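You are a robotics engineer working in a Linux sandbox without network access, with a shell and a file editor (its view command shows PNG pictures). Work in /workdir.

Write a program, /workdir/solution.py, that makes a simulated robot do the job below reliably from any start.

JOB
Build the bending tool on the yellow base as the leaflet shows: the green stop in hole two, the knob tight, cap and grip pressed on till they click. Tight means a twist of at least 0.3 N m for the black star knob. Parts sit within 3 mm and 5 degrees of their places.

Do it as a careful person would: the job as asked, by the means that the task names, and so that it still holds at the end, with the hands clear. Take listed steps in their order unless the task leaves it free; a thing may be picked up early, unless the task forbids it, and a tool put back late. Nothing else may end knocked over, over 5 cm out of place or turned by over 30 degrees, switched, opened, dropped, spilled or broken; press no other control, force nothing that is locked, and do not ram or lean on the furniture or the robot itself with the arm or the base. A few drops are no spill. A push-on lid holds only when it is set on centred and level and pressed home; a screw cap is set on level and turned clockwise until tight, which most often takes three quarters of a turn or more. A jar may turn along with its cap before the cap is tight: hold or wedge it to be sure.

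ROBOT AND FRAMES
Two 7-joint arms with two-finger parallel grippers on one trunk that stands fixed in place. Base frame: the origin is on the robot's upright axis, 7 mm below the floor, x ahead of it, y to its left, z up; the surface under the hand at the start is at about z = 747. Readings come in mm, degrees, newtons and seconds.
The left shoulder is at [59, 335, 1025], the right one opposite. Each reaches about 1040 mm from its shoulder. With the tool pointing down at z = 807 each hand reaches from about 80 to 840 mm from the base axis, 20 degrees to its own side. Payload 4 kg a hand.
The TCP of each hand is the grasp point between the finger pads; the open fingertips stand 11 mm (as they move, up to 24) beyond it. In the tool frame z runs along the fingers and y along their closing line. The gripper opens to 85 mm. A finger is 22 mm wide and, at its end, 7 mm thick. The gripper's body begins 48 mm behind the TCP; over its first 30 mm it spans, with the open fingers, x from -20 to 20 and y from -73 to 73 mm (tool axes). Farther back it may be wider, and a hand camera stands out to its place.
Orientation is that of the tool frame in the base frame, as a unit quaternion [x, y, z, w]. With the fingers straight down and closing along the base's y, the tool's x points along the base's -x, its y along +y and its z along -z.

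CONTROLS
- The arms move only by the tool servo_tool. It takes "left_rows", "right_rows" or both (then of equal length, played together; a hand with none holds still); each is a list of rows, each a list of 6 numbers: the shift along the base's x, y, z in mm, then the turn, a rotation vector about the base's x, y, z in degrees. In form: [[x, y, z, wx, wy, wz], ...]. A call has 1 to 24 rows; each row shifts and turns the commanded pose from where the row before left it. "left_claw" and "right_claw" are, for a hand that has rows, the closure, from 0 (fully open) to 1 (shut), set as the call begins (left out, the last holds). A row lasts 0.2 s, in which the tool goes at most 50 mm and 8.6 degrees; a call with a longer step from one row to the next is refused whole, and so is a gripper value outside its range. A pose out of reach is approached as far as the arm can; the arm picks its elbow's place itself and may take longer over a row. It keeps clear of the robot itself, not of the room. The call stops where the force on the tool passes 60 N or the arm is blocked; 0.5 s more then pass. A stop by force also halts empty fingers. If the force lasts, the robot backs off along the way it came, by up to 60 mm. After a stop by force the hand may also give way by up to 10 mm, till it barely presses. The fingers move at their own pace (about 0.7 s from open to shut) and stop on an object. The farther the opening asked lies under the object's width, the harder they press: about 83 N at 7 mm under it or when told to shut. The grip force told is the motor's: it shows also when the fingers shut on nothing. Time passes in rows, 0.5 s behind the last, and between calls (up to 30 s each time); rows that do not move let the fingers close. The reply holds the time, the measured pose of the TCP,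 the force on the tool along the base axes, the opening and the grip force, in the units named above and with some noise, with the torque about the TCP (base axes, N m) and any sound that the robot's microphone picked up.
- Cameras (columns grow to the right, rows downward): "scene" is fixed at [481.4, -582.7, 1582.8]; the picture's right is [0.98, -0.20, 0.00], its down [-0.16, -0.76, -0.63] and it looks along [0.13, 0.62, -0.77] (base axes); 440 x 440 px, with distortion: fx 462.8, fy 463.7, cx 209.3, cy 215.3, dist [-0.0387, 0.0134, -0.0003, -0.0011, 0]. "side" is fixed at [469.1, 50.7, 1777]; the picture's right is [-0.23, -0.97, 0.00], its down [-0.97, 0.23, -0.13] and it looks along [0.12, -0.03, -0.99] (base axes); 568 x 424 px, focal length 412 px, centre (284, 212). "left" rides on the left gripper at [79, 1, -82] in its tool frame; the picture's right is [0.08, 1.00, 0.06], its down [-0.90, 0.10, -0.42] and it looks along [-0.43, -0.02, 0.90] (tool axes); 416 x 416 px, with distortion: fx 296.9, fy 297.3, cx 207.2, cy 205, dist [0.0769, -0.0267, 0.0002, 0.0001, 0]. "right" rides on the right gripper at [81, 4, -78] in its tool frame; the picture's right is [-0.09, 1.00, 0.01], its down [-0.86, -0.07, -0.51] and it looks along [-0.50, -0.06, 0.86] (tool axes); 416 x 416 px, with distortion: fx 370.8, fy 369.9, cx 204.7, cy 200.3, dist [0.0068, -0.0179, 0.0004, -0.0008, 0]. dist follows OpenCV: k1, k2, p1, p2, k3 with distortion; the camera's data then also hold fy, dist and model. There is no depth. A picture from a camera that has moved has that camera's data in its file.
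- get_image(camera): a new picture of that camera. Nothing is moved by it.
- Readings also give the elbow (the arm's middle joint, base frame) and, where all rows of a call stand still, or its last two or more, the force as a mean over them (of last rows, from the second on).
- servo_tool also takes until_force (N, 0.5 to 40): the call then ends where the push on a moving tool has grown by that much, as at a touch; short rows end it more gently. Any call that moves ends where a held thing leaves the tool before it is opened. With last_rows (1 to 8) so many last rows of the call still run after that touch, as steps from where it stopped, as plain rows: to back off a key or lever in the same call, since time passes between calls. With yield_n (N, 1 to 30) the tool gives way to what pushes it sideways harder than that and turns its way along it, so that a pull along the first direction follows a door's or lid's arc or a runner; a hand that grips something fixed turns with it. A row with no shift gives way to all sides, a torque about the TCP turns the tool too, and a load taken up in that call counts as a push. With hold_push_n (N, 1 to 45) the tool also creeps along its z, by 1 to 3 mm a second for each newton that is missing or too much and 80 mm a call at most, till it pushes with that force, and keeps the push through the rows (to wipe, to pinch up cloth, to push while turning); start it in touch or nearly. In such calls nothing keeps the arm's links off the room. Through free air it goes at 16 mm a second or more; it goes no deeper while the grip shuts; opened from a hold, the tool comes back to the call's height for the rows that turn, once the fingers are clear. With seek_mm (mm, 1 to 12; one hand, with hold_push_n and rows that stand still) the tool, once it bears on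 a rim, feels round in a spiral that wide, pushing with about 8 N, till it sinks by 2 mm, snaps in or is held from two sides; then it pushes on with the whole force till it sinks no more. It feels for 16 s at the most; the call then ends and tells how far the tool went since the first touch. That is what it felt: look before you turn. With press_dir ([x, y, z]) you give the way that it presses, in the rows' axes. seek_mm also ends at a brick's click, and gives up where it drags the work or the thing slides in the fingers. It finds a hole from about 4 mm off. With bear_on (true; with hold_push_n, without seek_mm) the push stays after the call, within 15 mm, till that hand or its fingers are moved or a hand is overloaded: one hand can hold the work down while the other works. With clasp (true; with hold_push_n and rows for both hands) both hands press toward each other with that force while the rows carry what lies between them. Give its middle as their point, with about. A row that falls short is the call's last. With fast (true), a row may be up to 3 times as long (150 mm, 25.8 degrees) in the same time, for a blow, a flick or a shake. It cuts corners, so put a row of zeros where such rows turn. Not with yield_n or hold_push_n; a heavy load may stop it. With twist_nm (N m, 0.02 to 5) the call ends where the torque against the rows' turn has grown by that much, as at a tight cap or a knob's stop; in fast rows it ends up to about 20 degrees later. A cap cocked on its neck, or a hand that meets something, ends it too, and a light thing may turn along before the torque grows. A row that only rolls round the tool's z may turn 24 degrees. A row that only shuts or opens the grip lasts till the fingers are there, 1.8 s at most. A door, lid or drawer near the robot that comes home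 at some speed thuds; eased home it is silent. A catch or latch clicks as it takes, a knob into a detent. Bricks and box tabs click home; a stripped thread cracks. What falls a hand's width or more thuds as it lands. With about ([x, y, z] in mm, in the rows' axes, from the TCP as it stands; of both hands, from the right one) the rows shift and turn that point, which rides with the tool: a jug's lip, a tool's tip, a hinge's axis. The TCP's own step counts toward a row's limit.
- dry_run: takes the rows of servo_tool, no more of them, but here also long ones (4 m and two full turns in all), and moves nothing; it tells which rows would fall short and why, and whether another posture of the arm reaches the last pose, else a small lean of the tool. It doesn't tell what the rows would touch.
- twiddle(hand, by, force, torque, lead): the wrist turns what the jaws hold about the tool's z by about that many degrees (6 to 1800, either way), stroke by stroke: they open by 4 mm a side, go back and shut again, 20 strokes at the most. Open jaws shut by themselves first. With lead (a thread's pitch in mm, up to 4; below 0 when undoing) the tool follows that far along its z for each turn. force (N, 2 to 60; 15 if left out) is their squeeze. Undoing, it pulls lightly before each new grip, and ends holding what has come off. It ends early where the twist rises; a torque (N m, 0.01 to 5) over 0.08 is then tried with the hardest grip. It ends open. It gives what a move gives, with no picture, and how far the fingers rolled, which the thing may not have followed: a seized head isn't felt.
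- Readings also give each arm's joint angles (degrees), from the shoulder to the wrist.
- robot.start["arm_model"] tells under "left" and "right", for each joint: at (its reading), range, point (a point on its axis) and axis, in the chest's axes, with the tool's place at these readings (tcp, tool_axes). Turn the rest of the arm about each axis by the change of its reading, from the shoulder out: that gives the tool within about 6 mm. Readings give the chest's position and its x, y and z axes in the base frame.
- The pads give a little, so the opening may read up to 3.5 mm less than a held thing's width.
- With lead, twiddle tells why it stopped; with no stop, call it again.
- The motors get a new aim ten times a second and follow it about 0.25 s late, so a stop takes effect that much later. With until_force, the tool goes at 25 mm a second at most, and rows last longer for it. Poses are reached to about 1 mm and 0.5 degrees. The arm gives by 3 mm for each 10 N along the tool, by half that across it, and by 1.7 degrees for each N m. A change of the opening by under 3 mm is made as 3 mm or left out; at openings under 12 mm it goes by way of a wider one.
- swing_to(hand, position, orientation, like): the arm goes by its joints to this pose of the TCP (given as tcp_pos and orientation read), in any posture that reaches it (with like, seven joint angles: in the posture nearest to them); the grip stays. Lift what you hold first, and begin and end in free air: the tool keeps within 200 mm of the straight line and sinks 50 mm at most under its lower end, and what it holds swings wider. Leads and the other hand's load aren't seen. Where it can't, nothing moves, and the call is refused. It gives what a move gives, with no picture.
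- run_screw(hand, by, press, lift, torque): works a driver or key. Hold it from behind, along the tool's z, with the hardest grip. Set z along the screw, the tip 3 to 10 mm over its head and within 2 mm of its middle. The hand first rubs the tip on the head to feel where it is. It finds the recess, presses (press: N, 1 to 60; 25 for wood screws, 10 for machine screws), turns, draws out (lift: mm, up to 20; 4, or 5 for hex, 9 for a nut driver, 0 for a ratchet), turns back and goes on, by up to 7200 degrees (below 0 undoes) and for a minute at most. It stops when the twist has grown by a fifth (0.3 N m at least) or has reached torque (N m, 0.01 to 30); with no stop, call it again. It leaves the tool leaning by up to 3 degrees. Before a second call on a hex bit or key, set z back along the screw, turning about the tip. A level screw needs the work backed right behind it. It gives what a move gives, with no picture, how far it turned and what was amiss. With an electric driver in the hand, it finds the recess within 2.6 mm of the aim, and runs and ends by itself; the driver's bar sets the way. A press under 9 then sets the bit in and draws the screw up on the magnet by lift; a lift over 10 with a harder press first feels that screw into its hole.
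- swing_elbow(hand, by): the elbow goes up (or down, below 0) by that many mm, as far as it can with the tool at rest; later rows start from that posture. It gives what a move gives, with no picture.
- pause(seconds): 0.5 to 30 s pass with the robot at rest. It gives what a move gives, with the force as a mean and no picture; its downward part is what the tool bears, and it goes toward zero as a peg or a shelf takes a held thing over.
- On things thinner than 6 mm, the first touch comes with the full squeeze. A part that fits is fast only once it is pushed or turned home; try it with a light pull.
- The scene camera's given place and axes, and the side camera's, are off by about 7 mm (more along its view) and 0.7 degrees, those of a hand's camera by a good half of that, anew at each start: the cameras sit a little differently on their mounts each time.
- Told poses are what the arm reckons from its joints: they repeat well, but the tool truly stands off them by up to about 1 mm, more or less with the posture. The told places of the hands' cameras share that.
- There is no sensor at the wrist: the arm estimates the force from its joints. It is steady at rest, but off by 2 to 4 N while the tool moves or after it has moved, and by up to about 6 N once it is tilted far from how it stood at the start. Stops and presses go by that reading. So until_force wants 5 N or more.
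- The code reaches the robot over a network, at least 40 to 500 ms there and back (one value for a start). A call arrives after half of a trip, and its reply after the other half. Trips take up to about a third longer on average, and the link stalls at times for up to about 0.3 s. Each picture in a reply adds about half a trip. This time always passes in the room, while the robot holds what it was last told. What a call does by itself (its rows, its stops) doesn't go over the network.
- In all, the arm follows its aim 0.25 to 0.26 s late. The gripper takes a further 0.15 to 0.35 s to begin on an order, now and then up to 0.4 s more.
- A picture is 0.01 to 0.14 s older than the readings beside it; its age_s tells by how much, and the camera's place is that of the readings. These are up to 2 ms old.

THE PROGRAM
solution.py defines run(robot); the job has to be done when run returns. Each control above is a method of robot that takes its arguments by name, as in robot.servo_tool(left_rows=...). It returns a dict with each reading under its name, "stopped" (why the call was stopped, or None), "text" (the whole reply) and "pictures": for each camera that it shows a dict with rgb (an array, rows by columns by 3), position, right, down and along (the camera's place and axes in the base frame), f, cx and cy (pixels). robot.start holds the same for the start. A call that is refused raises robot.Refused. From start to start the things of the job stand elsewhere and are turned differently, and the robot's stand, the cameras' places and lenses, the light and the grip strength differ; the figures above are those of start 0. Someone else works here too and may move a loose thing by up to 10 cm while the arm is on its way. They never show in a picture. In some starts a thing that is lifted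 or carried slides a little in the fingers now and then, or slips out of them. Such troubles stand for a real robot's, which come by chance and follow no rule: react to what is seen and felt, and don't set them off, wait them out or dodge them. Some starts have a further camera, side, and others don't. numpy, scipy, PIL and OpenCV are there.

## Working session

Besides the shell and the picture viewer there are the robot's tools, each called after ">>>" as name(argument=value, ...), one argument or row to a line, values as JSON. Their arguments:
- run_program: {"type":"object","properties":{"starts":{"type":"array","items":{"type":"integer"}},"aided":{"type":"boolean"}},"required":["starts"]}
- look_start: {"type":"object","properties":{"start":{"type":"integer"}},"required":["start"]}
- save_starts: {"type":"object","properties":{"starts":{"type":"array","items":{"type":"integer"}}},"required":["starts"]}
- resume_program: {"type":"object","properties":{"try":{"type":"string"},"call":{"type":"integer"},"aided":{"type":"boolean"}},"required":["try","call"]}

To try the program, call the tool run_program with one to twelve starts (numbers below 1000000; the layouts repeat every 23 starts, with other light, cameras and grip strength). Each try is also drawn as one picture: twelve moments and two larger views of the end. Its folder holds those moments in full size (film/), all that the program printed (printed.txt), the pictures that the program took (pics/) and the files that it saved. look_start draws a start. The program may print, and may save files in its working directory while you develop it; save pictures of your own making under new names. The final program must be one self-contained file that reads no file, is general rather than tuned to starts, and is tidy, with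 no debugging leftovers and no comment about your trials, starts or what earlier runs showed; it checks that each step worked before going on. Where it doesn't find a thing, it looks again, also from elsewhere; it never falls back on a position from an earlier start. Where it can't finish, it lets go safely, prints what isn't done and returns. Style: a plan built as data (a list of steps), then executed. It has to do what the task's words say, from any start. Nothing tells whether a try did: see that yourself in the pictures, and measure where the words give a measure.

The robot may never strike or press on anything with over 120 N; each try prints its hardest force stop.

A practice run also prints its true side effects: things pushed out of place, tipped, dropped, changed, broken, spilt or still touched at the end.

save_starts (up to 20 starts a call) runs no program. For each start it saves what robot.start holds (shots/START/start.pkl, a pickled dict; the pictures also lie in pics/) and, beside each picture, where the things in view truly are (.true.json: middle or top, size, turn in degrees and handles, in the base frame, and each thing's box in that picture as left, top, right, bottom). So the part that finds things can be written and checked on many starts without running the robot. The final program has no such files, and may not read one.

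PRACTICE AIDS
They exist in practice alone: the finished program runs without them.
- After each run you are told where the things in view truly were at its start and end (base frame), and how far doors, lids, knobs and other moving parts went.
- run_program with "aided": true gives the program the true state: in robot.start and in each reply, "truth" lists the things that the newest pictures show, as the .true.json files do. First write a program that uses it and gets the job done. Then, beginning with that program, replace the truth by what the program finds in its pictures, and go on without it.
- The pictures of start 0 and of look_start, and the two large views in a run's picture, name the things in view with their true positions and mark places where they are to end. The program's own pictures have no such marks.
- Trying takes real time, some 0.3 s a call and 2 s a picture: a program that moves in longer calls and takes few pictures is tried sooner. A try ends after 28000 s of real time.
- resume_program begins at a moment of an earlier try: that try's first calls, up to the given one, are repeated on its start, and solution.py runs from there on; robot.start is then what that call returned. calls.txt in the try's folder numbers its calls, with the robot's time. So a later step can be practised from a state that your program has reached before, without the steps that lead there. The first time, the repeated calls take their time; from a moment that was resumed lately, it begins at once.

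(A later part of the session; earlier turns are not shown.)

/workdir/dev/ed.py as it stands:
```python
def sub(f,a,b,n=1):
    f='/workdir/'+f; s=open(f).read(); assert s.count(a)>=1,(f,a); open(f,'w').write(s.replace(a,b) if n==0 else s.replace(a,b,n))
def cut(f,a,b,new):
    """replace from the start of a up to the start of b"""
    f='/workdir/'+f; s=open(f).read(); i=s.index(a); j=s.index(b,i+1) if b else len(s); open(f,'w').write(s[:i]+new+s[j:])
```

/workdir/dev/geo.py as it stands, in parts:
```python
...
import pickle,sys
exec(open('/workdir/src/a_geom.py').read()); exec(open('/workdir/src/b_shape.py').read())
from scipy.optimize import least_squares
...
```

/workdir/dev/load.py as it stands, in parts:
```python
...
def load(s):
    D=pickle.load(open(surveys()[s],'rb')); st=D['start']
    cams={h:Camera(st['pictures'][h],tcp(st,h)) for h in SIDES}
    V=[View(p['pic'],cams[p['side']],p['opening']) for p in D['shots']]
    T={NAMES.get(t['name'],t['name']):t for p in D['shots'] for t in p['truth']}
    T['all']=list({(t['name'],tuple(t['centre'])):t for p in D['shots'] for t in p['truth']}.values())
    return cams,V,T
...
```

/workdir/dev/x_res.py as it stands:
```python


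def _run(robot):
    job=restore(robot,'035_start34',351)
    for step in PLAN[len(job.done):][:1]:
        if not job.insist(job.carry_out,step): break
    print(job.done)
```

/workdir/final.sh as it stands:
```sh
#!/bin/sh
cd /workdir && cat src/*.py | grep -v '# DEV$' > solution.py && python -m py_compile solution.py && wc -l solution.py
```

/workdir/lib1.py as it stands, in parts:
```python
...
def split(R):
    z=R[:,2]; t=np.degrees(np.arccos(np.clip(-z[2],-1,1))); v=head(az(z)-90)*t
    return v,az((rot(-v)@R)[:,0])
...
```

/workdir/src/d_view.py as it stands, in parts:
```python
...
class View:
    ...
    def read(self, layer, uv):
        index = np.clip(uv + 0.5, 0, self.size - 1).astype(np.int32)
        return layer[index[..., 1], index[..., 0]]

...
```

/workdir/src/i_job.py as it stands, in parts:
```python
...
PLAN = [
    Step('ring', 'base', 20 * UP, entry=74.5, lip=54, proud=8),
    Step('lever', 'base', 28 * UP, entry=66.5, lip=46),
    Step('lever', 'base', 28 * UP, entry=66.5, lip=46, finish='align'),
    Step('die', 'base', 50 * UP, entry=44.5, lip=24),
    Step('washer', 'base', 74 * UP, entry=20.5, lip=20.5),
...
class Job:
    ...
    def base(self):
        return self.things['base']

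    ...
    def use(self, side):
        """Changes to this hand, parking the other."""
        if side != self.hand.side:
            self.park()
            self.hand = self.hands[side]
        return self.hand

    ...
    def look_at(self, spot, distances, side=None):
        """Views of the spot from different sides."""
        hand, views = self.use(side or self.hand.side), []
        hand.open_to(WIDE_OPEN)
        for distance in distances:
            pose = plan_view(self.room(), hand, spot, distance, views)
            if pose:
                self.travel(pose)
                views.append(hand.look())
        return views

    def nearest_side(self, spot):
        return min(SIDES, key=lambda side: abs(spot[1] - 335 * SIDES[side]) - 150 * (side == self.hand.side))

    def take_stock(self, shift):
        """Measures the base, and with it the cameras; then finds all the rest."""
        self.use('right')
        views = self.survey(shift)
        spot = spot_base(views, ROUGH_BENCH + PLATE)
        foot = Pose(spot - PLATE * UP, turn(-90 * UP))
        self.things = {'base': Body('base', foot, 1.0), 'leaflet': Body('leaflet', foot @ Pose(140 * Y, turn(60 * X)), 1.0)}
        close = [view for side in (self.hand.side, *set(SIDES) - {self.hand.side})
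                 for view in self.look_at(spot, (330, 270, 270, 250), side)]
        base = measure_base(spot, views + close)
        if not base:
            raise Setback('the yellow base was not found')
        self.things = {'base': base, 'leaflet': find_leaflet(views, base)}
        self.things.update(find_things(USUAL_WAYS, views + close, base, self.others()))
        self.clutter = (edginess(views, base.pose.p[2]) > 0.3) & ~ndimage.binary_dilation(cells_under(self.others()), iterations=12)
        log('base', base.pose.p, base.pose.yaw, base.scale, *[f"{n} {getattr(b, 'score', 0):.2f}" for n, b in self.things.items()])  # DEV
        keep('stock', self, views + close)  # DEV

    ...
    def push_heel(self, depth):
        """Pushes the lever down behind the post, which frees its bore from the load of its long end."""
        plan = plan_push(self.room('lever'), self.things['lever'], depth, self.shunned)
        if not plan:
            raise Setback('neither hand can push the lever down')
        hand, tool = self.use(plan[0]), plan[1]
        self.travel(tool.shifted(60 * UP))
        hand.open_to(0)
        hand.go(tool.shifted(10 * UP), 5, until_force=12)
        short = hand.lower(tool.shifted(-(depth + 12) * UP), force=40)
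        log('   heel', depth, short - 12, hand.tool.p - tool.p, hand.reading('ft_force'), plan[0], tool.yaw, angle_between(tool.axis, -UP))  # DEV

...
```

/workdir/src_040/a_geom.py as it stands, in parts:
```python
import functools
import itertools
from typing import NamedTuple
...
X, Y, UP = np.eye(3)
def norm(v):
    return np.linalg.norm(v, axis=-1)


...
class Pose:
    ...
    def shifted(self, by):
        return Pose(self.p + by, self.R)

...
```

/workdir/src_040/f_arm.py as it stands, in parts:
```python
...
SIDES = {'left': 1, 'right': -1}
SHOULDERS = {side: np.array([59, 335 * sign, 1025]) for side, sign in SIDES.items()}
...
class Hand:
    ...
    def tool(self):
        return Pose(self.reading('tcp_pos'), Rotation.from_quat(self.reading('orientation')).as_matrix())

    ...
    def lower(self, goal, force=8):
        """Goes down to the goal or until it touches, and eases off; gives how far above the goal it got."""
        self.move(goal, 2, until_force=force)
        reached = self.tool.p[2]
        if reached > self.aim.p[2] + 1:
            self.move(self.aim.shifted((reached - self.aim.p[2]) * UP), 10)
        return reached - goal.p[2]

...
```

```bash
cd /workdir && export OMP_NUM_THREADS=1 && python - <<'E'
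exec(open('dev/ed.py').read())
cut('src/i_job.py','    def nearest_side','    def take_stock','')
sub('src/i_job.py','''        """Views of the spot from different sides."""
        hand, views = self.use(side or self.hand.side), []
''','''        """Views of the spot from different sides, by the hand in use unless that is too far from it."""
        side = side or min(SIDES, key=lambda arm: max(norm((spot - SHOULDERS[arm])[:2]), 870) + (arm != self.hand.side))
        hand, views = self.use(side), []
''')
sub('src/i_job.py',"        short = hand.lower(tool.shifted(-(depth + 12) * UP), force=40)\n        log('   heel', depth, short - 12,","        hand.lower(tool.shifted(-(depth + 12) * UP), force=40)\n        log('   heel', depth,")
sub('src/a_geom.py','import functools\n','''"""Builds the bending tool on the yellow base.

The hands' cameras find the parts by fitting their known shapes to the pictures. PLAN lists the steps in the
leaflet's order; each is checked by sight, feel or sound, and taken up again after a setback.
"""
import functools
''')
E
./final.sh && python dev/lint.py && cp -r src src_042
```

```text
1958 solution.py
unused def press
unused def screw
unused def straighten
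undefined set() longest 135
```

>>> run_program(
  starts=[200,201,202,203,204,205,206,207,208,209,210,211],
)

```text
start 200: the program ran to its end; ended at 1838 s after 1009 calls; force stops 0; side effects: none; picture: runs/042_start200/film.png
truly, at the start (base frame, mm): bar stop middle [544.0, 266.0, 779.0], turned 50.0 degrees; thrust ring middle [817.0, 265.0, 758.0], turned -65.0 degrees; bending lever middle [784.0, -110.0, 779.0], turned -107.0 degrees; forming die middle [409.0, 125.0, 758.0], turned -93.0 degrees; thick washer middle [656.0, 231.0, 757.0], turned 97.0 degrees; roller pin middle [629.0, -117.0, 769.0], turned 175.0 degrees; steel roller middle [500.0, -55.0, 756.0], turned -137.0 degrees; black star knob middle [690.0, -324.0, 758.0], turned -180.0 degrees; pin cap middle [679.0, -252.0, 753.0], turned 20.0 degrees; lever grip middle [528.0, 160.0, 759.0], turned -139.0 degrees; plain baluster middle [573.0, -440.0, 838.0], turned -76.0 degrees; twisted baluster middle [630.0, -426.0, 838.0], turned -76.0 degrees; plain baluster middle [686.0, -413.0, 838.0], turned -76.0 degrees; lever rest middle [747.0, -94.0, 755.0], turned -81.0 degrees; bar stand middle [630.0, -426.0, 762.0], turned -76.0 degrees; pin holder middle [736.0, 248.0, 755.0], turned -78.0 degrees
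truly, at the end (base frame, mm): bar stop middle [627.0, 53.0, 784.0], turned -1.0 degrees; thrust ring middle [636.0, 2.0, 769.0], turned -79.0 degrees; bending lever middle [636.0, -77.0, 801.0], turned -90.0 degrees; forming die middle [636.0, 2.0, 806.0], turned -128.0 degrees; thick washer middle [636.0, 2.0, 820.0], turned 57.0 degrees; roller pin middle [636.0, -48.0, 802.0], turned -172.0 degrees; steel roller middle [636.0, -48.0, 807.0], turned -153.0 degrees; black star knob middle [636.0, 2.0, 834.0], turned 137.0 degrees; pin cap middle [636.0, -48.0, 823.0], turned 136.0 degrees; lever grip middle [636.0, -164.0, 826.0], turned 135.0 degrees; plain baluster middle [573.0, -440.0, 838.0], turned -76.0 degrees; twisted baluster middle [630.0, -426.0, 838.0], turned -76.0 degrees; plain baluster middle [686.0, -413.0, 838.0], turned -76.0 degrees; bar stand middle [630.0, -426.0, 762.0], turned -76.0 degrees
the grip is no longer where it was
the left hand was stopped (stopped in row 6 (left hand): the held thing left the tool; the commanded pose is now the measured one)
The bending tool is built.

start 201: the program ran to its end; ended at 2127 s after 1345 calls; force stops 0; side effects: none; picture: runs/042_start201/film.png
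truly, at the start (base frame, mm): bar stop middle [451.0, 137.0, 769.0], turned -45.0 degrees; thrust ring middle [746.0, 354.0, 749.0], turned 43.0 degrees; bending lever middle [753.0, -72.0, 762.0], turned -157.0 degrees; forming die middle [449.0, -97.0, 749.0], turned -104.0 degrees; thick washer middle [583.0, 330.0, 748.0], turned 92.0 degrees; roller pin middle [462.0, 262.0, 760.0], turned 147.0 degrees; steel roller middle [825.0, -173.0, 747.0], turned 179.0 degrees; black star knob middle [589.0, 410.0, 749.0], turned -47.0 degrees; pin cap middle [767.0, -213.0, 744.0], turned 74.0 degrees; lever grip middle [620.0, -38.0, 750.0], turned -12.0 degrees; plain baluster middle [656.0, -230.0, 829.0], turned -124.0 degrees; twisted baluster middle [703.0, -263.0, 829.0], turned -124.0 degrees; pin holder middle [664.0, 342.0, 746.0], turned -82.0 degrees; plain baluster middle [751.0, -296.0, 829.0], turned -124.0 degrees; bar stand middle [703.0, -263.0, 753.0], turned -124.0 degrees
truly, at the end (base frame, mm): bar stop middle [451.0, 137.0, 769.0], turned -45.0 degrees; thrust ring middle [642.0, 99.0, 760.0], turned -78.0 degrees; bending lever middle [651.0, 22.0, 791.0], turned -83.0 degrees; forming die middle [642.0, 99.0, 796.0], turned 44.0 degrees; thick washer middle [597.0, 208.0, 754.0], turned 28.0 degrees; roller pin middle [462.0, 262.0, 760.0], turned 147.0 degrees; steel roller middle [825.0, -173.0, 747.0], turned 179.0 degrees; black star knob middle [589.0, 410.0, 749.0], turned -47.0 degrees; pin cap middle [767.0, -213.0, 744.0], turned 74.0 degrees; lever grip middle [556.0, -33.0, 750.0], turned 150.0 degrees; head rail middle [625.0, -547.0, 755.0], turned -101.0 degrees; rail rest middle [625.0, -547.0, 744.0], turned -101.0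 degrees
the left hand was stopped (stopped in row 2 (left hand): the held thing left the tool; the commanded pose is now the measured one)
the left hand was stopped (stopped in row 11 (left hand): the held thing left the tool; the commanded pose is now the measured one)
the washer was not found
the washer was not found
the washer was not found
the washer was not found
the washer was not found
the washer was not found
the washer was not found
Not done: fit the washer, screw the knob, fit the pin, fit the roller, press the cap, press the grip, fit the stop, straighten the lever

start 202: the program ran to its end; ended at 1904 s after 1079 calls; force stops 0; side effects: none; picture: runs/042_start202/film.png
truly, at the start (base frame, mm): bar stop middle [649.0, 282.0, 773.0], turned 0.0 degrees; thrust ring middle [709.0, 179.0, 750.0], turned -63.0 degrees; bending lever middle [765.0, -36.0, 774.0], turned -81.0 degrees; forming die middle [461.0, -108.0, 750.0], turned 152.0 degrees; thick washer middle [544.0, 94.0, 749.0], turned 133.0 degrees; roller pin middle [455.0, 103.0, 762.0], turned -57.0 degrees; steel roller middle [694.0, -289.0, 748.0], turned -29.0 degrees; black star knob middle [341.0, 58.0, 750.0], turned 101.0 degrees; pin cap middle [620.0, -191.0, 745.0], turned 52.0 degrees; lever grip middle [684.0, -153.0, 751.0], turned -26.0 degrees; plain baluster middle [554.0, -432.0, 828.0], turned -126.0 degrees; twisted baluster middle [601.0, -467.0, 828.0], turned -126.0 degrees; pin holder middle [626.0, 137.0, 746.0], turned -63.0 degrees; plain baluster middle [648.0, -501.0, 828.0], turned -126.0 degrees; bar stand middle [601.0, -467.0, 752.0], turned -126.0 degrees
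truly, at the end (base frame, mm): bar stop middle [582.0, 11.0, 780.0], turned -17.0 degrees; thrust ring middle [597.0, -45.0, 763.0], turned -167.0 degrees; bending lever middle [604.0, -133.0, 798.0], turned -85.0 degrees; forming die middle [596.0, -45.0, 803.0], turned 65.0 degrees; thick washer middle [597.0, -45.0, 819.0], turned 86.0 degrees; roller pin middle [601.0, -100.0, 800.0], turned -23.0 degrees; steel roller middle [601.0, -101.0, 804.0], turned 97.0 degrees; black star knob middle [596.0, -45.0, 835.0], turned 81.0 degrees; pin cap middle [601.0, -101.0, 823.0], turned 12.0 degrees; lever grip middle [612.0, -230.0, 825.0], turned 172.0 degrees; plain baluster middle [554.0, -432.0, 828.0], turned -126.0 degrees; twisted baluster middle [601.0, -467.0, 828.0], turned -126.0 degrees; plain baluster middle [648.0, -501.0, 828.0], turned -126.0 degrees; head rail middle [535.0, -674.0, 756.0], turned -84.0 degrees; rail rest middle [535.0, -674.0, 745.0], turned -84.0 degrees; bar stand middle [601.0, -467.0, 752.0], turned -126.0 degrees
the grip would not go down onto its seat
The bending tool is built.

start 203: the program ran to its end; ended at 2075 s after 1024 calls; force stops 0; side effects: none; picture: runs/042_start203/film.png
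truly, at the start (base frame, mm): bar stop middle [552.0, -109.0, 772.0], turned -132.0 degrees; thrust ring middle [848.0, 170.0, 749.0], turned -26.0 degrees; bending lever middle [805.0, -92.0, 773.0], turned -106.0 degrees; forming die middle [701.0, -176.0, 749.0], turned -3.0 degrees; thick washer middle [689.0, 254.0, 748.0], turned 48.0 degrees; roller pin middle [522.0, 75.0, 761.0], turned 131.0 degrees; steel roller middle [474.0, -49.0, 747.0], turned 176.0 degrees; black star knob middle [618.0, -277.0, 749.0], turned 31.0 degrees; pin cap middle [375.0, -215.0, 744.0], turned -43.0 degrees; lever grip middle [689.0, -304.0, 750.0], turned -155.0 degrees; plain baluster middle [654.0, -405.0, 828.0], turned -40.0 degrees; twisted baluster middle [617.0, -449.0, 828.0], turned -40.0 degrees; plain baluster middle [580.0, -494.0, 828.0], turned -40.0 degrees; bar stand middle [617.0, -449.0, 752.0], turned -40.0 degrees; lever rest middle [819.0, -121.0, 746.0], turned -96.0 degrees
truly, at the end (base frame, mm): bar stop middle [648.0, 24.0, 778.0], turned 157.0 degrees; thrust ring middle [653.0, -32.0, 761.0], turned -84.0 degrees; bending lever middle [645.0, -117.0, 796.0], turned -95.0 degrees; forming die middle [653.0, -32.0, 800.0], turned 78.0 degrees; thick washer middle [653.0, -32.0, 816.0], turned 60.0 degrees; roller pin middle [648.0, -85.0, 797.0], turned 97.0 degrees; steel roller middle [648.0, -85.0, 802.0], turned 148.0 degrees; black star knob middle [653.0, -32.0, 831.0], turned -170.0 degrees; pin cap middle [648.0, -86.0, 819.0], turned -2.0 degrees; lever grip middle [637.0, -210.0, 822.0], turned -158.0 degrees; plain baluster middle [580.0, -494.0, 828.0], turned -40.0 degrees; twisted baluster middle [617.0, -449.0, 828.0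], turned -40.0 degrees; head rail middle [452.0, -668.0, 756.0], turned -83.0 degrees; rail rest middle [452.0, -668.0, 744.0], turned -83.0 degrees; plain baluster middle [654.0, -405.0, 828.0], turned -40.0 degrees; bar stand middle [617.0, -449.0, 752.0], turned -40.0 degrees
the right hand was stopped (stopped in row 5 (right hand): the held thing left the tool; the commanded pose is now the measured one)
The bending tool is built.

start 204: the program ran to its end; ended at 1603 s after 900 calls; force stops 0; side effects: none; picture: runs/042_start204/film.png
truly, at the start (base frame, mm): bar stop middle [428.0, 210.0, 769.0], turned -168.0 degrees; thrust ring middle [662.0, 214.0, 748.0], turned 75.0 degrees; bending lever middle [711.0, -49.0, 770.0], turned -86.0 degrees; forming die middle [490.0, 150.0, 748.0], turned -75.0 degrees; thick washer middle [499.0, 257.0, 747.0], turned -111.0 degrees; roller pin middle [597.0, 340.0, 759.0], turned 136.0 degrees; steel roller middle [721.0, -315.0, 746.0], turned 83.0 degrees; black star knob middle [514.0, -127.0, 748.0], turned -77.0 degrees; pin cap middle [653.0, -202.0, 743.0], turned -12.0 degrees; lever grip middle [736.0, 116.0, 749.0], turned 97.0 degrees; plain baluster middle [611.0, -327.0, 827.0], turned -142.0 degrees; twisted baluster middle [647.0, -372.0, 827.0], turned -142.0 degrees; plain baluster middle [683.0, -418.0, 827.0], turned -142.0 degrees; bar stand middle [647.0, -372.0, 751.0], turned -142.0 degrees; pin holder middle [580.0, 236.0, 744.0], turned -105.0 degrees; lever rest middle [719.0, -51.0, 745.0], turned -79.0 degrees
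truly, at the end (base frame, mm): bar stop middle [568.0, 62.0, 775.0], turned 150.0 degrees; thrust ring middle [577.0, 10.0, 759.0], turned 67.0 degrees; bending lever middle [578.0, -70.0, 792.0], turned -90.0 degrees; forming die middle [577.0, 10.0, 796.0], turned -119.0 degrees; thick washer middle [577.0, 10.0, 811.0], turned -102.0 degrees; roller pin middle [578.0, -40.0, 793.0], turned 65.0 degrees; steel roller middle [578.0, -40.0, 797.0], turned 96.0 degrees; black star knob middle [577.0, 10.0, 825.0], turned 155.0 degrees; pin cap middle [578.0, -41.0, 814.0], turned 76.0 degrees; lever grip middle [579.0, -159.0, 816.0], turned -164.0 degrees; head rail middle [487.0, -628.0, 754.0], turned -129.0 degrees; rail rest middle [487.0, -628.0, 743.0], turned -129.0 degrees; twisted baluster middle [647.0, -372.0, 827.0], turned -142.0 degrees; plain baluster middle [683.0, -418.0, 827.0], turned -142.0 degrees; plain baluster middle [611.0, -327.0, 827.0], turned -142.0 degrees; bar stand middle [647.0, -372.0, 751.0], turned -142.0 degrees
The bending tool is built.

start 205: the program ran to its end; ended at 1772 s after 1050 calls; force stops 0; side effects: none; picture: runs/042_start205/film.png
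truly, at the start (base frame, mm): bar stop middle [607.0, 83.0, 782.0], turned 81.0 degrees; thrust ring middle [763.0, 194.0, 759.0], turned -110.0 degrees; bending lever middle [798.0, -127.0, 783.0], turned -95.0 degrees; forming die middle [724.0, 64.0, 759.0], turned -16.0 degrees; thick washer middle [590.0, 256.0, 758.0], turned -95.0 degrees; roller pin middle [520.0, 62.0, 771.0], turned 100.0 degrees; steel roller middle [725.0, -48.0, 757.0], turned 131.0 degrees; black star knob middle [449.0, -256.0, 759.0], turned -116.0 degrees; pin cap middle [551.0, -153.0, 754.0], turned 50.0 degrees; lever grip middle [454.0, -59.0, 760.0], turned 91.0 degrees; plain baluster middle [648.0, -394.0, 837.0], turned -51.0 degrees; twisted baluster middle [603.0, -430.0, 837.0], turned -51.0 degrees; plain baluster middle [557.0, -466.0, 837.0], turned -51.0 degrees; bar stand middle [603.0, -430.0, 761.0], turned -51.0 degrees; pin holder middle [676.0, 225.0, 755.0], turned -110.0 degrees; lever rest middle [774.0, -160.0, 756.0], turned -106.0 degrees
truly, at the end (base frame, mm): bar stop middle [622.0, 19.0, 788.0], turned -35.0 degrees; thrust ring middle [630.0, -38.0, 772.0], turned -55.0 degrees; bending lever middle [626.0, -126.0, 807.0], turned -92.0 degrees; forming die middle [629.0, -38.0, 811.0], turned -12.0 degrees; thick washer middle [630.0, -38.0, 827.0], turned -125.0 degrees; roller pin middle [627.0, -93.0, 808.0], turned 162.0 degrees; steel roller middle [627.0, -94.0, 813.0], turned 17.0 degrees; black star knob middle [629.0, -38.0, 843.0], turned -34.0 degrees; pin cap middle [627.0, -94.0, 831.0], turned 141.0 degrees; lever grip middle [622.0, -222.0, 834.0], turned 90.0 degrees; plain baluster middle [557.0, -466.0, 837.0], turned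 -51.0 degrees; twisted baluster middle [603.0, -430.0, 837.0], turned -51.0 degrees; head rail middle [496.0, -684.0, 764.0], turned -128.0 degrees; rail rest middle [496.0, -684.0, 753.0], turned -128.0 degrees; plain baluster middle [648.0, -394.0, 837.0], turned -51.0 degrees; bar stand middle [603.0, -430.0, 761.0], turned -51.0 degrees
the right hand was stopped (stopped in row 12 (right hand): the held thing left the tool; the commanded pose is now the measured one)
the right hand was stopped (stopped in row 6 (right hand): the held thing left the tool; the commanded pose is now the measured one)
The bending tool is built.

start 206: the program ran to its end; ended at 1373 s after 837 calls; force stops 0; side effects: none; picture: runs/042_start206/film.png
truly, at the start (base frame, mm): bar stop middle [760.0, 231.0, 778.0], turned -162.0 degrees; thrust ring middle [659.0, 225.0, 757.0], turned 44.0 degrees; bending lever middle [762.0, -125.0, 779.0], turned -108.0 degrees; forming die middle [733.0, 116.0, 757.0], turned -13.0 degrees; thick washer middle [516.0, 127.0, 756.0], turned -53.0 degrees; roller pin middle [842.0, 238.0, 768.0], turned 16.0 degrees; steel roller middle [552.0, -258.0, 755.0], turned -4.0 degrees; black star knob middle [492.0, 40.0, 757.0], turned 180.0 degrees; pin cap middle [468.0, -199.0, 752.0], turned 92.0 degrees; lever grip middle [669.0, -106.0, 758.0], turned 28.0 degrees; pin holder middle [587.0, 176.0, 753.0], turned -55.0 degrees; plain baluster middle [605.0, -422.0, 836.0], turned -57.0 degrees; twisted baluster middle [557.0, -454.0, 836.0], turned -57.0 degrees; plain baluster middle [508.0, -486.0, 836.0], turned -57.0 degrees
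truly, at the end (base frame, mm): bar stop middle [602.0, 21.0, 784.0], turned 124.0 degrees; thrust ring middle [608.0, -33.0, 769.0], turned -35.0 degrees; bending lever middle [601.0, -115.0, 802.0], turned -94.0 degrees; forming die middle [608.0, -33.0, 806.0], turned -28.0 degrees; thick washer middle [608.0, -33.0, 821.0], turned -112.0 degrees; roller pin middle [604.0, -84.0, 803.0], turned 53.0 degrees; steel roller middle [604.0, -84.0, 807.0], turned -8.0 degrees; black star knob middle [608.0, -33.0, 836.0], turned 111.0 degrees; pin cap middle [604.0, -85.0, 825.0], turned 73.0 degrees; lever grip middle [594.0, -206.0, 827.0], turned -156.0 degrees; plain baluster middle [508.0, -486.0, 836.0], turned -57.0 degrees; twisted baluster middle [557.0, -454.0, 836.0], turned -57.0 degrees; plain baluster middle [605.0, -422.0, 836.0], turned -57.0 degrees; head rail middle [436.0, -686.0, 763.0], turned -48.0 degrees; rail rest middle [436.0, -686.0, 752.0], turned -48.0 degrees; bar stand middle [557.0, -454.0, 760.0], turned -57.0 degrees
The bending tool is built.

start 207: the program ran to its end; ended at 1605 s after 976 calls; force stops 0; side effects: none; picture: runs/042_start207/film.png
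truly, at the start (base frame, mm): bar stop middle [656.0, 155.0, 781.0], turned 162.0 degrees; thrust ring middle [707.0, 258.0, 759.0], turned -24.0 degrees; bending lever middle [536.0, -74.0, 772.0], turned 124.0 degrees; forming die middle [841.0, -236.0, 759.0], turned 95.0 degrees; thick washer middle [533.0, 235.0, 758.0], turned 81.0 degrees; roller pin middle [464.0, 133.0, 770.0], turned -91.0 degrees; steel roller middle [707.0, 120.0, 757.0], turned -69.0 degrees; black star knob middle [737.0, -292.0, 759.0], turned -63.0 degrees; pin cap middle [678.0, -232.0, 754.0], turned -154.0 degrees; lever grip middle [562.0, 111.0, 760.0], turned -66.0 degrees; pin holder middle [620.0, 247.0, 755.0], turned -82.0 degrees
truly, at the end (base frame, mm): bar stop middle [669.0, 54.0, 787.0], turned 118.0 degrees; thrust ring middle [692.0, 4.0, 771.0], turned -26.0 degrees; bending lever middle [711.0, -77.0, 805.0], turned -76.0 degrees; forming die middle [692.0, 4.0, 809.0], turned 91.0 degrees; thick washer middle [691.0, 4.0, 824.0], turned 12.0 degrees; roller pin middle [704.0, -47.0, 806.0], turned -21.0 degrees; steel roller middle [704.0, -48.0, 810.0], turned -84.0 degrees; black star knob middle [692.0, 4.0, 839.0], turned -140.0 degrees; pin cap middle [704.0, -48.0, 828.0], turned -103.0 degrees; lever grip middle [734.0, -167.0, 830.0], turned -91.0 degrees; head rail middle [742.0, -661.0, 764.0], turned -86.0 degrees
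The bending tool is built.

start 208: the program ran to its end; ended at 2384 s after 1177 calls; force stops 0; side effects: none; picture: runs/042_start208/film.png
truly, at the start (base frame, mm): bar stop middle [462.0, 138.0, 770.0], turned -176.0 degrees; thrust ring middle [706.0, 329.0, 748.0], turned -73.0 degrees; bending lever middle [676.0, -127.0, 761.0], turned -160.0 degrees; forming die middle [597.0, 422.0, 748.0], turned 53.0 degrees; thick washer middle [540.0, 277.0, 747.0], turned 122.0 degrees; roller pin middle [729.0, 214.0, 759.0], turned 115.0 degrees; steel roller middle [515.0, 57.0, 746.0], turned -178.0 degrees; black star knob middle [490.0, -104.0, 748.0], turned -87.0 degrees; pin cap middle [749.0, -267.0, 743.0], turned 88.0 degrees; lever grip middle [556.0, -54.0, 749.0], turned 104.0 degrees; plain baluster middle [691.0, -368.0, 827.0], turned -96.0 degrees; pin holder middle [623.0, 303.0, 744.0], turned -73.0 degrees
truly, at the end (base frame, mm): bar stop middle [631.0, 105.0, 776.0], turned -88.0 degrees; thrust ring middle [651.0, 54.0, 760.0], turned -126.0 degrees; bending lever middle [667.0, -27.0, 793.0], turned -79.0 degrees; forming die middle [651.0, 54.0, 798.0], turned 121.0 degrees; thick washer middle [651.0, 54.0, 813.0], turned 29.0 degrees; roller pin middle [660.0, 3.0, 794.0], turned 23.0 degrees; steel roller middle [660.0, 3.0, 799.0], turned -179.0 degrees; black star knob middle [651.0, 54.0, 827.0], turned -139.0 degrees; pin cap middle [660.0, 3.0, 816.0], turned -165.0 degrees; lever grip middle [684.0, -116.0, 818.0], turned 131.0 degrees; head rail middle [652.0, -654.0, 754.0], turned -43.0 degrees; plain baluster middle [691.0, -368.0, 827.0], turned -96.0 degrees; twisted baluster middle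 [749.0, -373.0, 827.0], turned -96.0 degrees
the right hand was stopped (stopped in row 4 (right hand): the held thing left the tool; the commanded pose is now the measured one)
the left hand was stopped (stopped in row 8 (left hand): the held thing left the tool; the commanded pose is now the measured one)
the left hand was stopped (stopped in row 4 (left hand): the held thing left the tool; the commanded pose is now the measured one)
the left hand was stopped (stopped in row 5 (left hand): the held thing left the tool; the commanded pose is now the measured one)
The bending tool is built.

start 209: the program ran to its end; ended at 1490 s after 883 calls; force stops 0; side effects: none; picture: runs/042_start209/film.png
truly, at the start (base frame, mm): bar stop middle [451.0, 63.0, 772.0], turned -120.0 degrees; thrust ring middle [669.0, 378.0, 751.0], turned -42.0 degrees; bending lever middle [660.0, -169.0, 764.0], turned -172.0 degrees; forming die middle [519.0, -124.0, 751.0], turned -4.0 degrees; thick washer middle [542.0, 276.0, 750.0], turned -45.0 degrees; roller pin middle [619.0, 171.0, 762.0], turned -24.0 degrees; steel roller middle [452.0, 273.0, 749.0], turned -133.0 degrees; black star knob middle [764.0, 326.0, 751.0], turned -56.0 degrees; pin cap middle [682.0, -227.0, 747.0], turned -83.0 degrees; lever grip middle [574.0, -52.0, 752.0], turned 83.0 degrees; plain baluster middle [622.0, -316.0, 831.0], turned -94.0 degrees; pin holder middle [605.0, 327.0, 748.0], turned -51.0 degrees; twisted baluster middle [680.0, -321.0, 831.0], turned -94.0 degrees; lever rest middle [695.0, 57.0, 749.0], turned -91.0 degrees; plain baluster middle [738.0, -325.0, 831.0], turned -94.0 degrees; bar stand middle [680.0, -321.0, 755.0], turned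 -94.0 degrees
truly, at the end (base frame, mm): bar stop middle [581.0, 120.0, 777.0], turned -110.0 degrees; thrust ring middle [595.0, 71.0, 762.0], turned -115.0 degrees; bending lever middle [603.0, -6.0, 794.0], turned -84.0 degrees; forming die middle [595.0, 71.0, 798.0], turned 109.0 degrees; thick washer middle [595.0, 71.0, 812.0], turned -90.0 degrees; roller pin middle [600.0, 22.0, 795.0], turned -140.0 degrees; steel roller middle [600.0, 22.0, 799.0], turned 148.0 degrees; black star knob middle [595.0, 71.0, 826.0], turned -16.0 degrees; pin cap middle [600.0, 22.0, 815.0], turned -25.0 degrees; lever grip middle [611.0, -91.0, 817.0], turned 78.0 degrees; head rail middle [562.0, -624.0, 758.0], turned -43.0 degrees; rail rest middle [562.0, -624.0, 747.0], turned -43.0 degrees; plain baluster middle [622.0, -316.0, 831.0], turned -94.0 degrees; twisted baluster middle [680.0, -321.0, 831.0], turned -94.0 degrees; pin holder middle [605.0, 328.0, 748.0], turned -51.0 degrees
The bending tool is built.

start 210: the program ran to its end; ended at 1459 s after 858 calls; force stops 0; side effects: none; picture: runs/042_start210/film.png
truly, at the start (base frame, mm): bar stop middle [556.0, 263.0, 767.0], turned -123.0 degrees; thrust ring middle [786.0, 395.0, 744.0], turned 13.0 degrees; bending lever middle [566.0, -94.0, 758.0], turned 159.0 degrees; forming die middle [679.0, 30.0, 744.0], turned -95.0 degrees; thick washer middle [602.0, 387.0, 743.0], turned 84.0 degrees; roller pin middle [424.0, 379.0, 756.0], turned 6.0 degrees; steel roller middle [415.0, 269.0, 741.0], turned 100.0 degrees; black star knob middle [496.0, 30.0, 744.0], turned 123.0 degrees; pin cap middle [414.0, -165.0, 738.0], turned 125.0 degrees; lever grip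 middle [603.0, -6.0, 745.0], turned 118.0 degrees; plain baluster middle [597.0, -317.0, 822.0], turned -72.0 degrees; twisted baluster middle [652.0, -299.0, 822.0], turned -72.0 degrees; pin holder middle [694.0, 391.0, 740.0], turned -88.0 degrees; plain baluster middle [708.0, -282.0, 822.0], turned -72.0 degrees; lever rest middle [730.0, 154.0, 740.0], turned -86.0 degrees
truly, at the end (base frame, mm): bar stop middle [600.0, 210.0, 773.0], turned 117.0 degrees; thrust ring middle [612.0, 154.0, 756.0], turned -42.0 degrees; bending lever middle [617.0, 67.0, 792.0], turned -87.0 degrees; forming die middle [612.0, 154.0, 796.0], turned -73.0 degrees; thick washer middle [613.0, 154.0, 812.0], turned 110.0 degrees; roller pin middle [615.0, 99.0, 793.0], turned -89.0 degrees; steel roller middle [616.0, 99.0, 797.0], turned 120.0 degrees; black star knob middle [612.0, 154.0, 828.0], turned 126.0 degrees; pin cap middle [615.0, 99.0, 816.0], turned 100.0 degrees; lever grip middle [622.0, -30.0, 818.0], turned 134.0 degrees; head rail middle [510.0, -515.0, 749.0], turned -130.0 degrees; rail rest middle [510.0, -515.0, 738.0], turned -130.0 degrees; plain baluster middle [597.0, -317.0, 822.0], turned -72.0 degrees
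The bending tool is built.

start 211: the program ran to its end; ended at 1930 s after 1002 calls; force stops 0; side effects: none; picture: runs/042_start211/film.png
truly, at the start (base frame, mm): bar stop middle [695.0, 55.0, 772.0], turned -77.0 degrees; thrust ring middle [697.0, 426.0, 746.0], turned 64.0 degrees; bending lever middle [803.0, 174.0, 772.0], turned -80.0 degrees; forming die middle [532.0, -113.0, 751.0], turned 87.0 degrees; thick washer middle [541.0, 383.0, 750.0], turned 109.0 degrees; roller pin middle [596.0, 501.0, 762.0], turned 180.0 degrees; steel roller middle [496.0, 120.0, 749.0], turned 4.0 degrees; black star knob middle [510.0, 286.0, 751.0], turned -35.0 degrees; pin cap middle [645.0, -146.0, 746.0], turned 131.0 degrees; lever grip middle [556.0, 80.0, 752.0], turned 109.0 degrees; plain baluster middle [621.0, -289.0, 830.0], turned -73.0 degrees; twisted baluster middle [676.0, -271.0, 830.0], turned -73.0 degrees; pin holder middle [624.0, 390.0, 747.0], turned -85.0 degrees; plain baluster middle [732.0, -254.0, 830.0], turned -73.0 degrees; bar stand middle [676.0, -271.0, 754.0], turned -73.0 degrees
truly, at the end (base frame, mm): bar stop middle [620.0, 224.0, 777.0], turned -178.0 degrees; thrust ring middle [635.0, 174.0, 762.0], turned -22.0 degrees; bending lever middle [644.0, 96.0, 794.0], turned -83.0 degrees; forming die middle [635.0, 174.0, 798.0], turned 177.0 degrees; thick washer middle [634.0, 175.0, 813.0], turned 125.0 degrees; roller pin middle [641.0, 125.0, 795.0], turned -33.0 degrees; steel roller middle [641.0, 125.0, 799.0], turned -27.0 degrees; black star knob middle [634.0, 174.0, 827.0], turned 111.0 degrees; pin cap middle [641.0, 125.0, 816.0], turned -165.0 degrees; lever grip middle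 [655.0, 9.0, 818.0], turned 153.0 degrees; head rail middle [664.0, -556.0, 757.0], turned -82.0 degrees; rail rest middle [664.0, -556.0, 746.0], turned -82.0 degrees; pin holder middle [624.0, 390.0, 747.0], turned -85.0 degrees; plain baluster middle [621.0, -289.0, 830.0], turned -73.0 degrees; twisted baluster middle [676.0, -271.0, 830.0], turned -73.0 degrees
the left hand was stopped (stopped in row 9 (left hand): the held thing left the tool; the commanded pose is now the measured one)
The bending tool is built.
```

View /workdir/runs/042_start208/film.png

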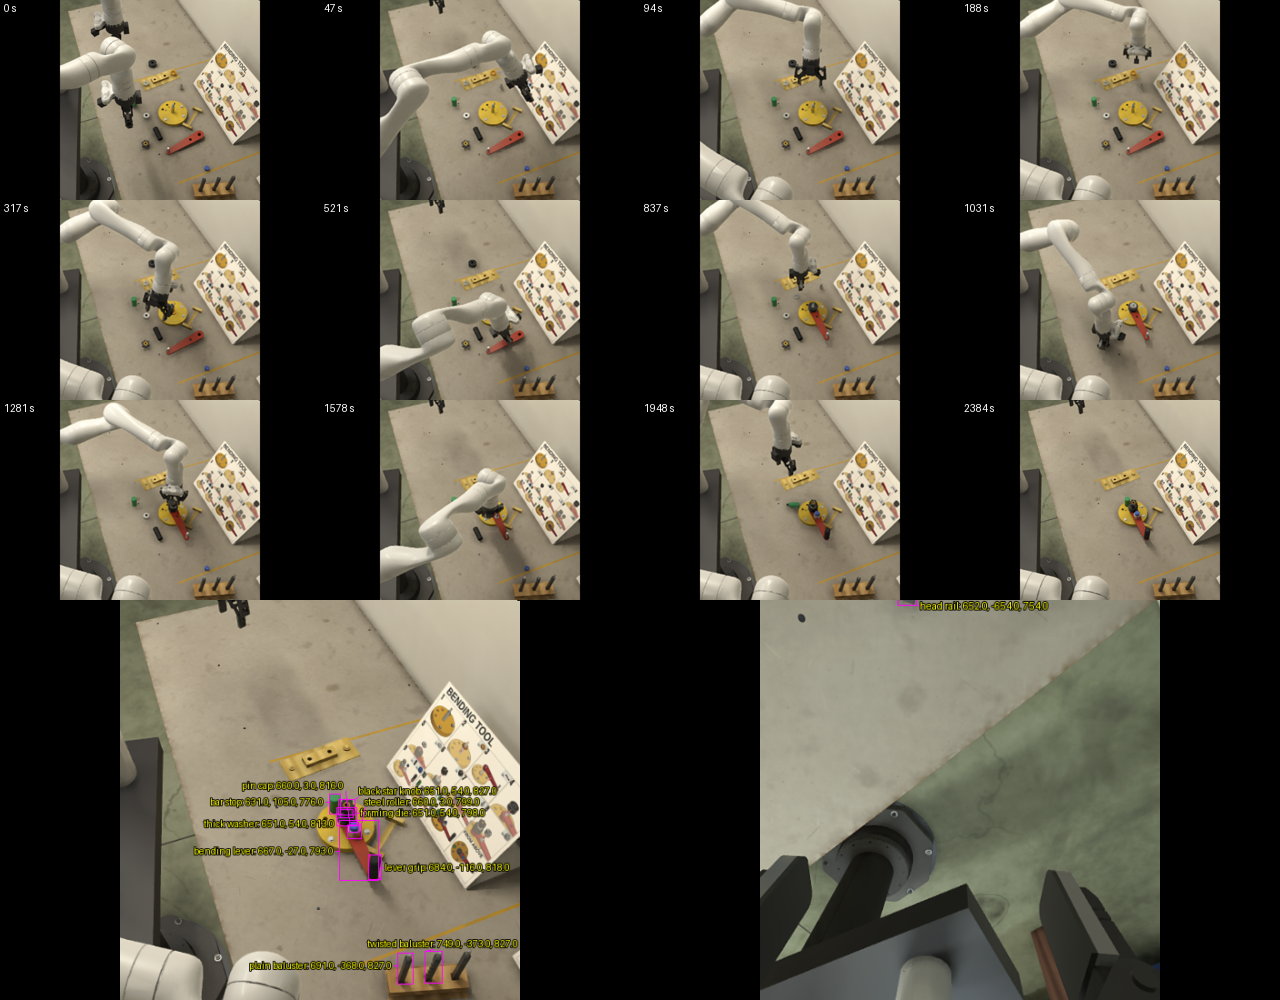

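```bash
cd /workdir && cp solution.py solution_042.py; ls runs/042_start201 runs/042_start201/film; ls runs/042_start201/pics | wc -l; grep -n 'left the tool' runs/042_start201/calls.txt | cut -c1-200; head -3 runs/042_start201/calls.txt | cut -c1-300; cat runs/042_start201/printed.txt | head -3 | cut -c1-200; f=$(ls runs/042_start201/pics/*left.json | tail -1); cat $f
```

```text
runs/042_start201:
calls.txt
film
film.png
pics
printed.txt
solution.py

runs/042_start201/film:
00_0s.png
01_54s.png
02_101s.png
03_181s.png
04_314s.png
05_485s.png
06_744s.png
07_970s.png
08_1201s.png
09_1409s.png
10_1738s.png
11_2127s.png
776
1 5.4 s servo_tool
2 6.5 s servo_tool
3 9.4 s swing_to
the left hand was stopped (stopped in row 2 (left hand): the held thing left the tool; the commanded pose is now the measured one)
the left hand was stopped (stopped in row 11 (left hand): the held thing left the tool; the commanded pose is now the measured one)
the washer was not found
{"position": [620.8, 96.4, 1137.4], "right": [-0.0834, -0.9964, -0.0169], "down": [-0.9962, 0.0829, 0.0272], "along": [-0.0257, 0.0191, -0.9994], "f": 372.7, "cx": 215.0, "cy": 197.1, "fy": 372.8, "dist": [0.0775, -0.0364, 0.0004, -0.0012, 0], "model": "radial", "age_s": 0.033}
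```

```bash
cd /workdir && export OMP_NUM_THREADS=1 && cat > dev/t22.py <<'E'
# crops of a clean run's pictures around a point: RUN x y z FROM [half] [count]
import sys,glob,json,os,cv2,numpy as np
run=sys.argv[1]; P=np.array(sys.argv[2:5],float); lo=int(sys.argv[5]); h=int(sys.argv[6]); N=int(sys.argv[7]); ims=[]
for f in sorted(glob.glob(f'/workdir/runs/{run}/pics/*t.json'),key=lambda f:int(os.path.basename(f).split('_')[0])):
    n=int(os.path.basename(f).split('_')[0])
    if n<lo: continue
    c=json.load(open(f)); q=np.array([c['right'],c['down'],c['along']])@(P-c['position']); uv=q[:2]/q[2]*c['f']+[c['cx'],c['cy']]
    if q[2]>0 and (uv>25).all() and uv[0]<390 and uv[1]<290:
        im=cv2.resize(cv2.getRectSubPix(cv2.imread(f[:-4]+'png'),(2*h,2*h),tuple(map(float,uv))),(240,240),interpolation=cv2.INTER_CUBIC); cv2.putText(im,str(n),(3,14),0,.5,(255,255,255),1); ims.append(im)
    if len(ims)==N: break
ims+=[ims[0]*0]*(-len(ims)%5)
cv2.imwrite('/workdir/pics/m.png',np.vstack([np.hstack(ims[i:i+5]) for i in range(0,len(ims),5)]))
E
python dev/t22.py 042_start201 597 208 754 1300 70 5
```

```text
(no output)
```

View /workdir/pics/m.png

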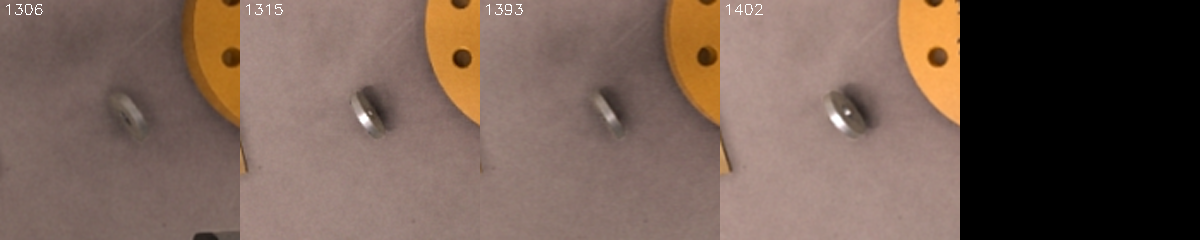

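```bash
cd /workdir && cat dev/x_drop.py; cat dev/t6.py; cat dev/mkres.sh; grep -n 'LYING' src/*.py | cut -c1-170
```

```text
# fault injection: lets go of parts on the way, or lays them on their side first
_travel,_bring,_jinit=Job.travel,Job.bring,Job.__init__
FAULTS={}
def _ji(self,robot):
    _jinit(self,robot)
    rng=DEV['rng']=np.random.default_rng(int(abs(robot.start['left_tcp_pos'][0]*10+robot.start['right_tcp_pos'][1]*1000)))
    names=['ring','lever','die','washer','knob','pin','roller','cap','grip','stop']
    for n in rng.choice(names,6,replace=False,p=np.array([1,1,1,1,1.6,1.6,1.2,2,1.2,1])/12.6):
        FAULTS[str(n)]=str(rng.choice({'die':['drop','lie'],'knob':['drop','lie','flip'],'pin':['drop','lie'],'roller':['drop','lie'],'cap':['drop','lie','flip']}.get(n,['drop'])))
    log('FAULTS',FAULTS)
def _tr(self,goal):
    h=self.hand
    if h.load and FAULTS.get(h.load.name)=='drop' and DEV.get('inserting'):
        del FAULTS[h.load.name]; route=plan_route(self.room(),h,goal)
        poses=[h.aim]+[p for a,b in zip([h.aim]+route,route) for p in way(h.side,a,b,20)[1:]]
        far=[i for i,p in enumerate(poses) if norm((h.carried(p).middle-h.carried(goal).middle)[:2])>70]
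        k=int(DEV['rng'].uniform(0.3,1)*max(far,default=0)); rows=rows_along(poses)
        if k>3: h.send(rows[:k-3])
        h.send(rows[max(k-3,0):k+1],**{h.side+'_claw':float(max(0,1-(h.opening+14)/85))}); h.rest(1)
        log('INJECT drop',h.load.name,h.tool.p); raise Setback('injected')
    _travel(self,goal)
_insert=Job.insert
def _in(self,step,target):
    DEV['inserting']=True
    try: _insert(self,step,target)
    finally: DEV['inserting']=False
def _br(self,step):
    n=step.part; mode=FAULTS.get(n)
    if mode in('lie','flip'):
        del FAULTS[n]
        for stage in range(1+(mode=='flip')):
            self.locate(n); part=self.things[n]; places=self.free_places(part,stage==0)
            if stage: places=[p.turned(180*Y,part.at(p).middle) for p in places]
            t=plan_transfer(self.room(n),part,places,HOVER,GRASPS[n]+MAKESHIFT_GRASPS[n],[])
            log('INJECT',mode,stage,n,describe(t,part))
            if not t.side: break
            self.pick(n,t); self.put_down(t.target); self.lose(n)
        raise Setback('injected')
    _bring(self,step)
Job.travel,Job.bring,Job.__init__,Job.insert=_tr,_br,_ji,_in
exec(open('/workdir/dev/t5.py').read().split('for run,call')[0])
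j,n=job_at(sys.argv[1],int(sys.argv[2])); p=j.things[n]
p=j.things[n]=p.at(p.pose.shifted((j.level_under(p)-p.skin[:,2].min())*UP))
print(n,p.middle,angle_between(p.pose.axis,UP),bearing(p.pose.axis),p.scale)
room=j.room(n); grasps=GRASPS[n]+MAKESHIFT_GRASPS[n]; res=[]
for g in grasps:
  for lean in g.leans:
    for arm in SIDES:
      for side in g.sides:
        h=p.pose@hold_pose(p,g,lean,side); e=effort(arm,h,HOVER,[])
        if e<np.inf:
            gaps,heights,least=room.gaps(h,g.width*p.scale,5)
            res.append((min((heights+1-least).min(),0)+min((gaps-least).min(),0),f'w{g.width:.0f} f{g.floor} lean {lean} side {side} {arm} e {e:.1f} slant {angle_between(h.axis,-UP):.0f} skew {np.degrees(h.R[2,1]):.0f} gap {(gaps-least).min():.1f} h {heights[:2]}'))
for r in sorted(res,reverse=True)[:8]: print(r[1])
#!/bin/sh
# mkres.sh RUN CALL NSTEPS [extra.py]: builds a solution.py that resumes at the step mark of that call
cat > /workdir/dev/x_res.py <<E2


def _run(robot):
    job=restore(robot,'$1',$2)
    for step in PLAN[len(job.done):][:$3]:
        if not job.insist(job.carry_out,step): break
    print(job.done)
E2
/workdir/build.sh "dev/tail.py dev/x_res.py $4"
src/g_find.py:13:LYING = {'lever': 4.7, 'die': 90, 'knob': 90, 'pin': 103.5, 'roller': 90, 'cap': 90, 'grip': 90, 'stop': 90}
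src/g_find.py:151:        guess = laid('pin', pin.scale, LYING['pin'], yaw, np.r_[pin.middle[:2], level])
src/h_plan.py:128:        tilt, beyond = (90, -4) if part.name == 'lever' else (LYING[part.name], 4.5)
src/i_job.py:333:            tilt = np.copysign(LEVER_TOPPLES, part.pose.R[2, 1]) if tumbled(part) else LYING[name]
src/i_job.py:335:        elif lying and name in LYING:
src/i_job.py:336:            tilt, yaws, wanted = LYING[name], range(0, 360, 30), 50
src/i_job.py:358:                moved = laid('lever', part.scale, LYING['lever'], place.yaw, np.r_[moved.middle[:2], room.bench])
src/i_job.py:366:        ways = {part.name == 'grip', part.name == 'grip' or tumbled(part) and part.name in LYING}
```

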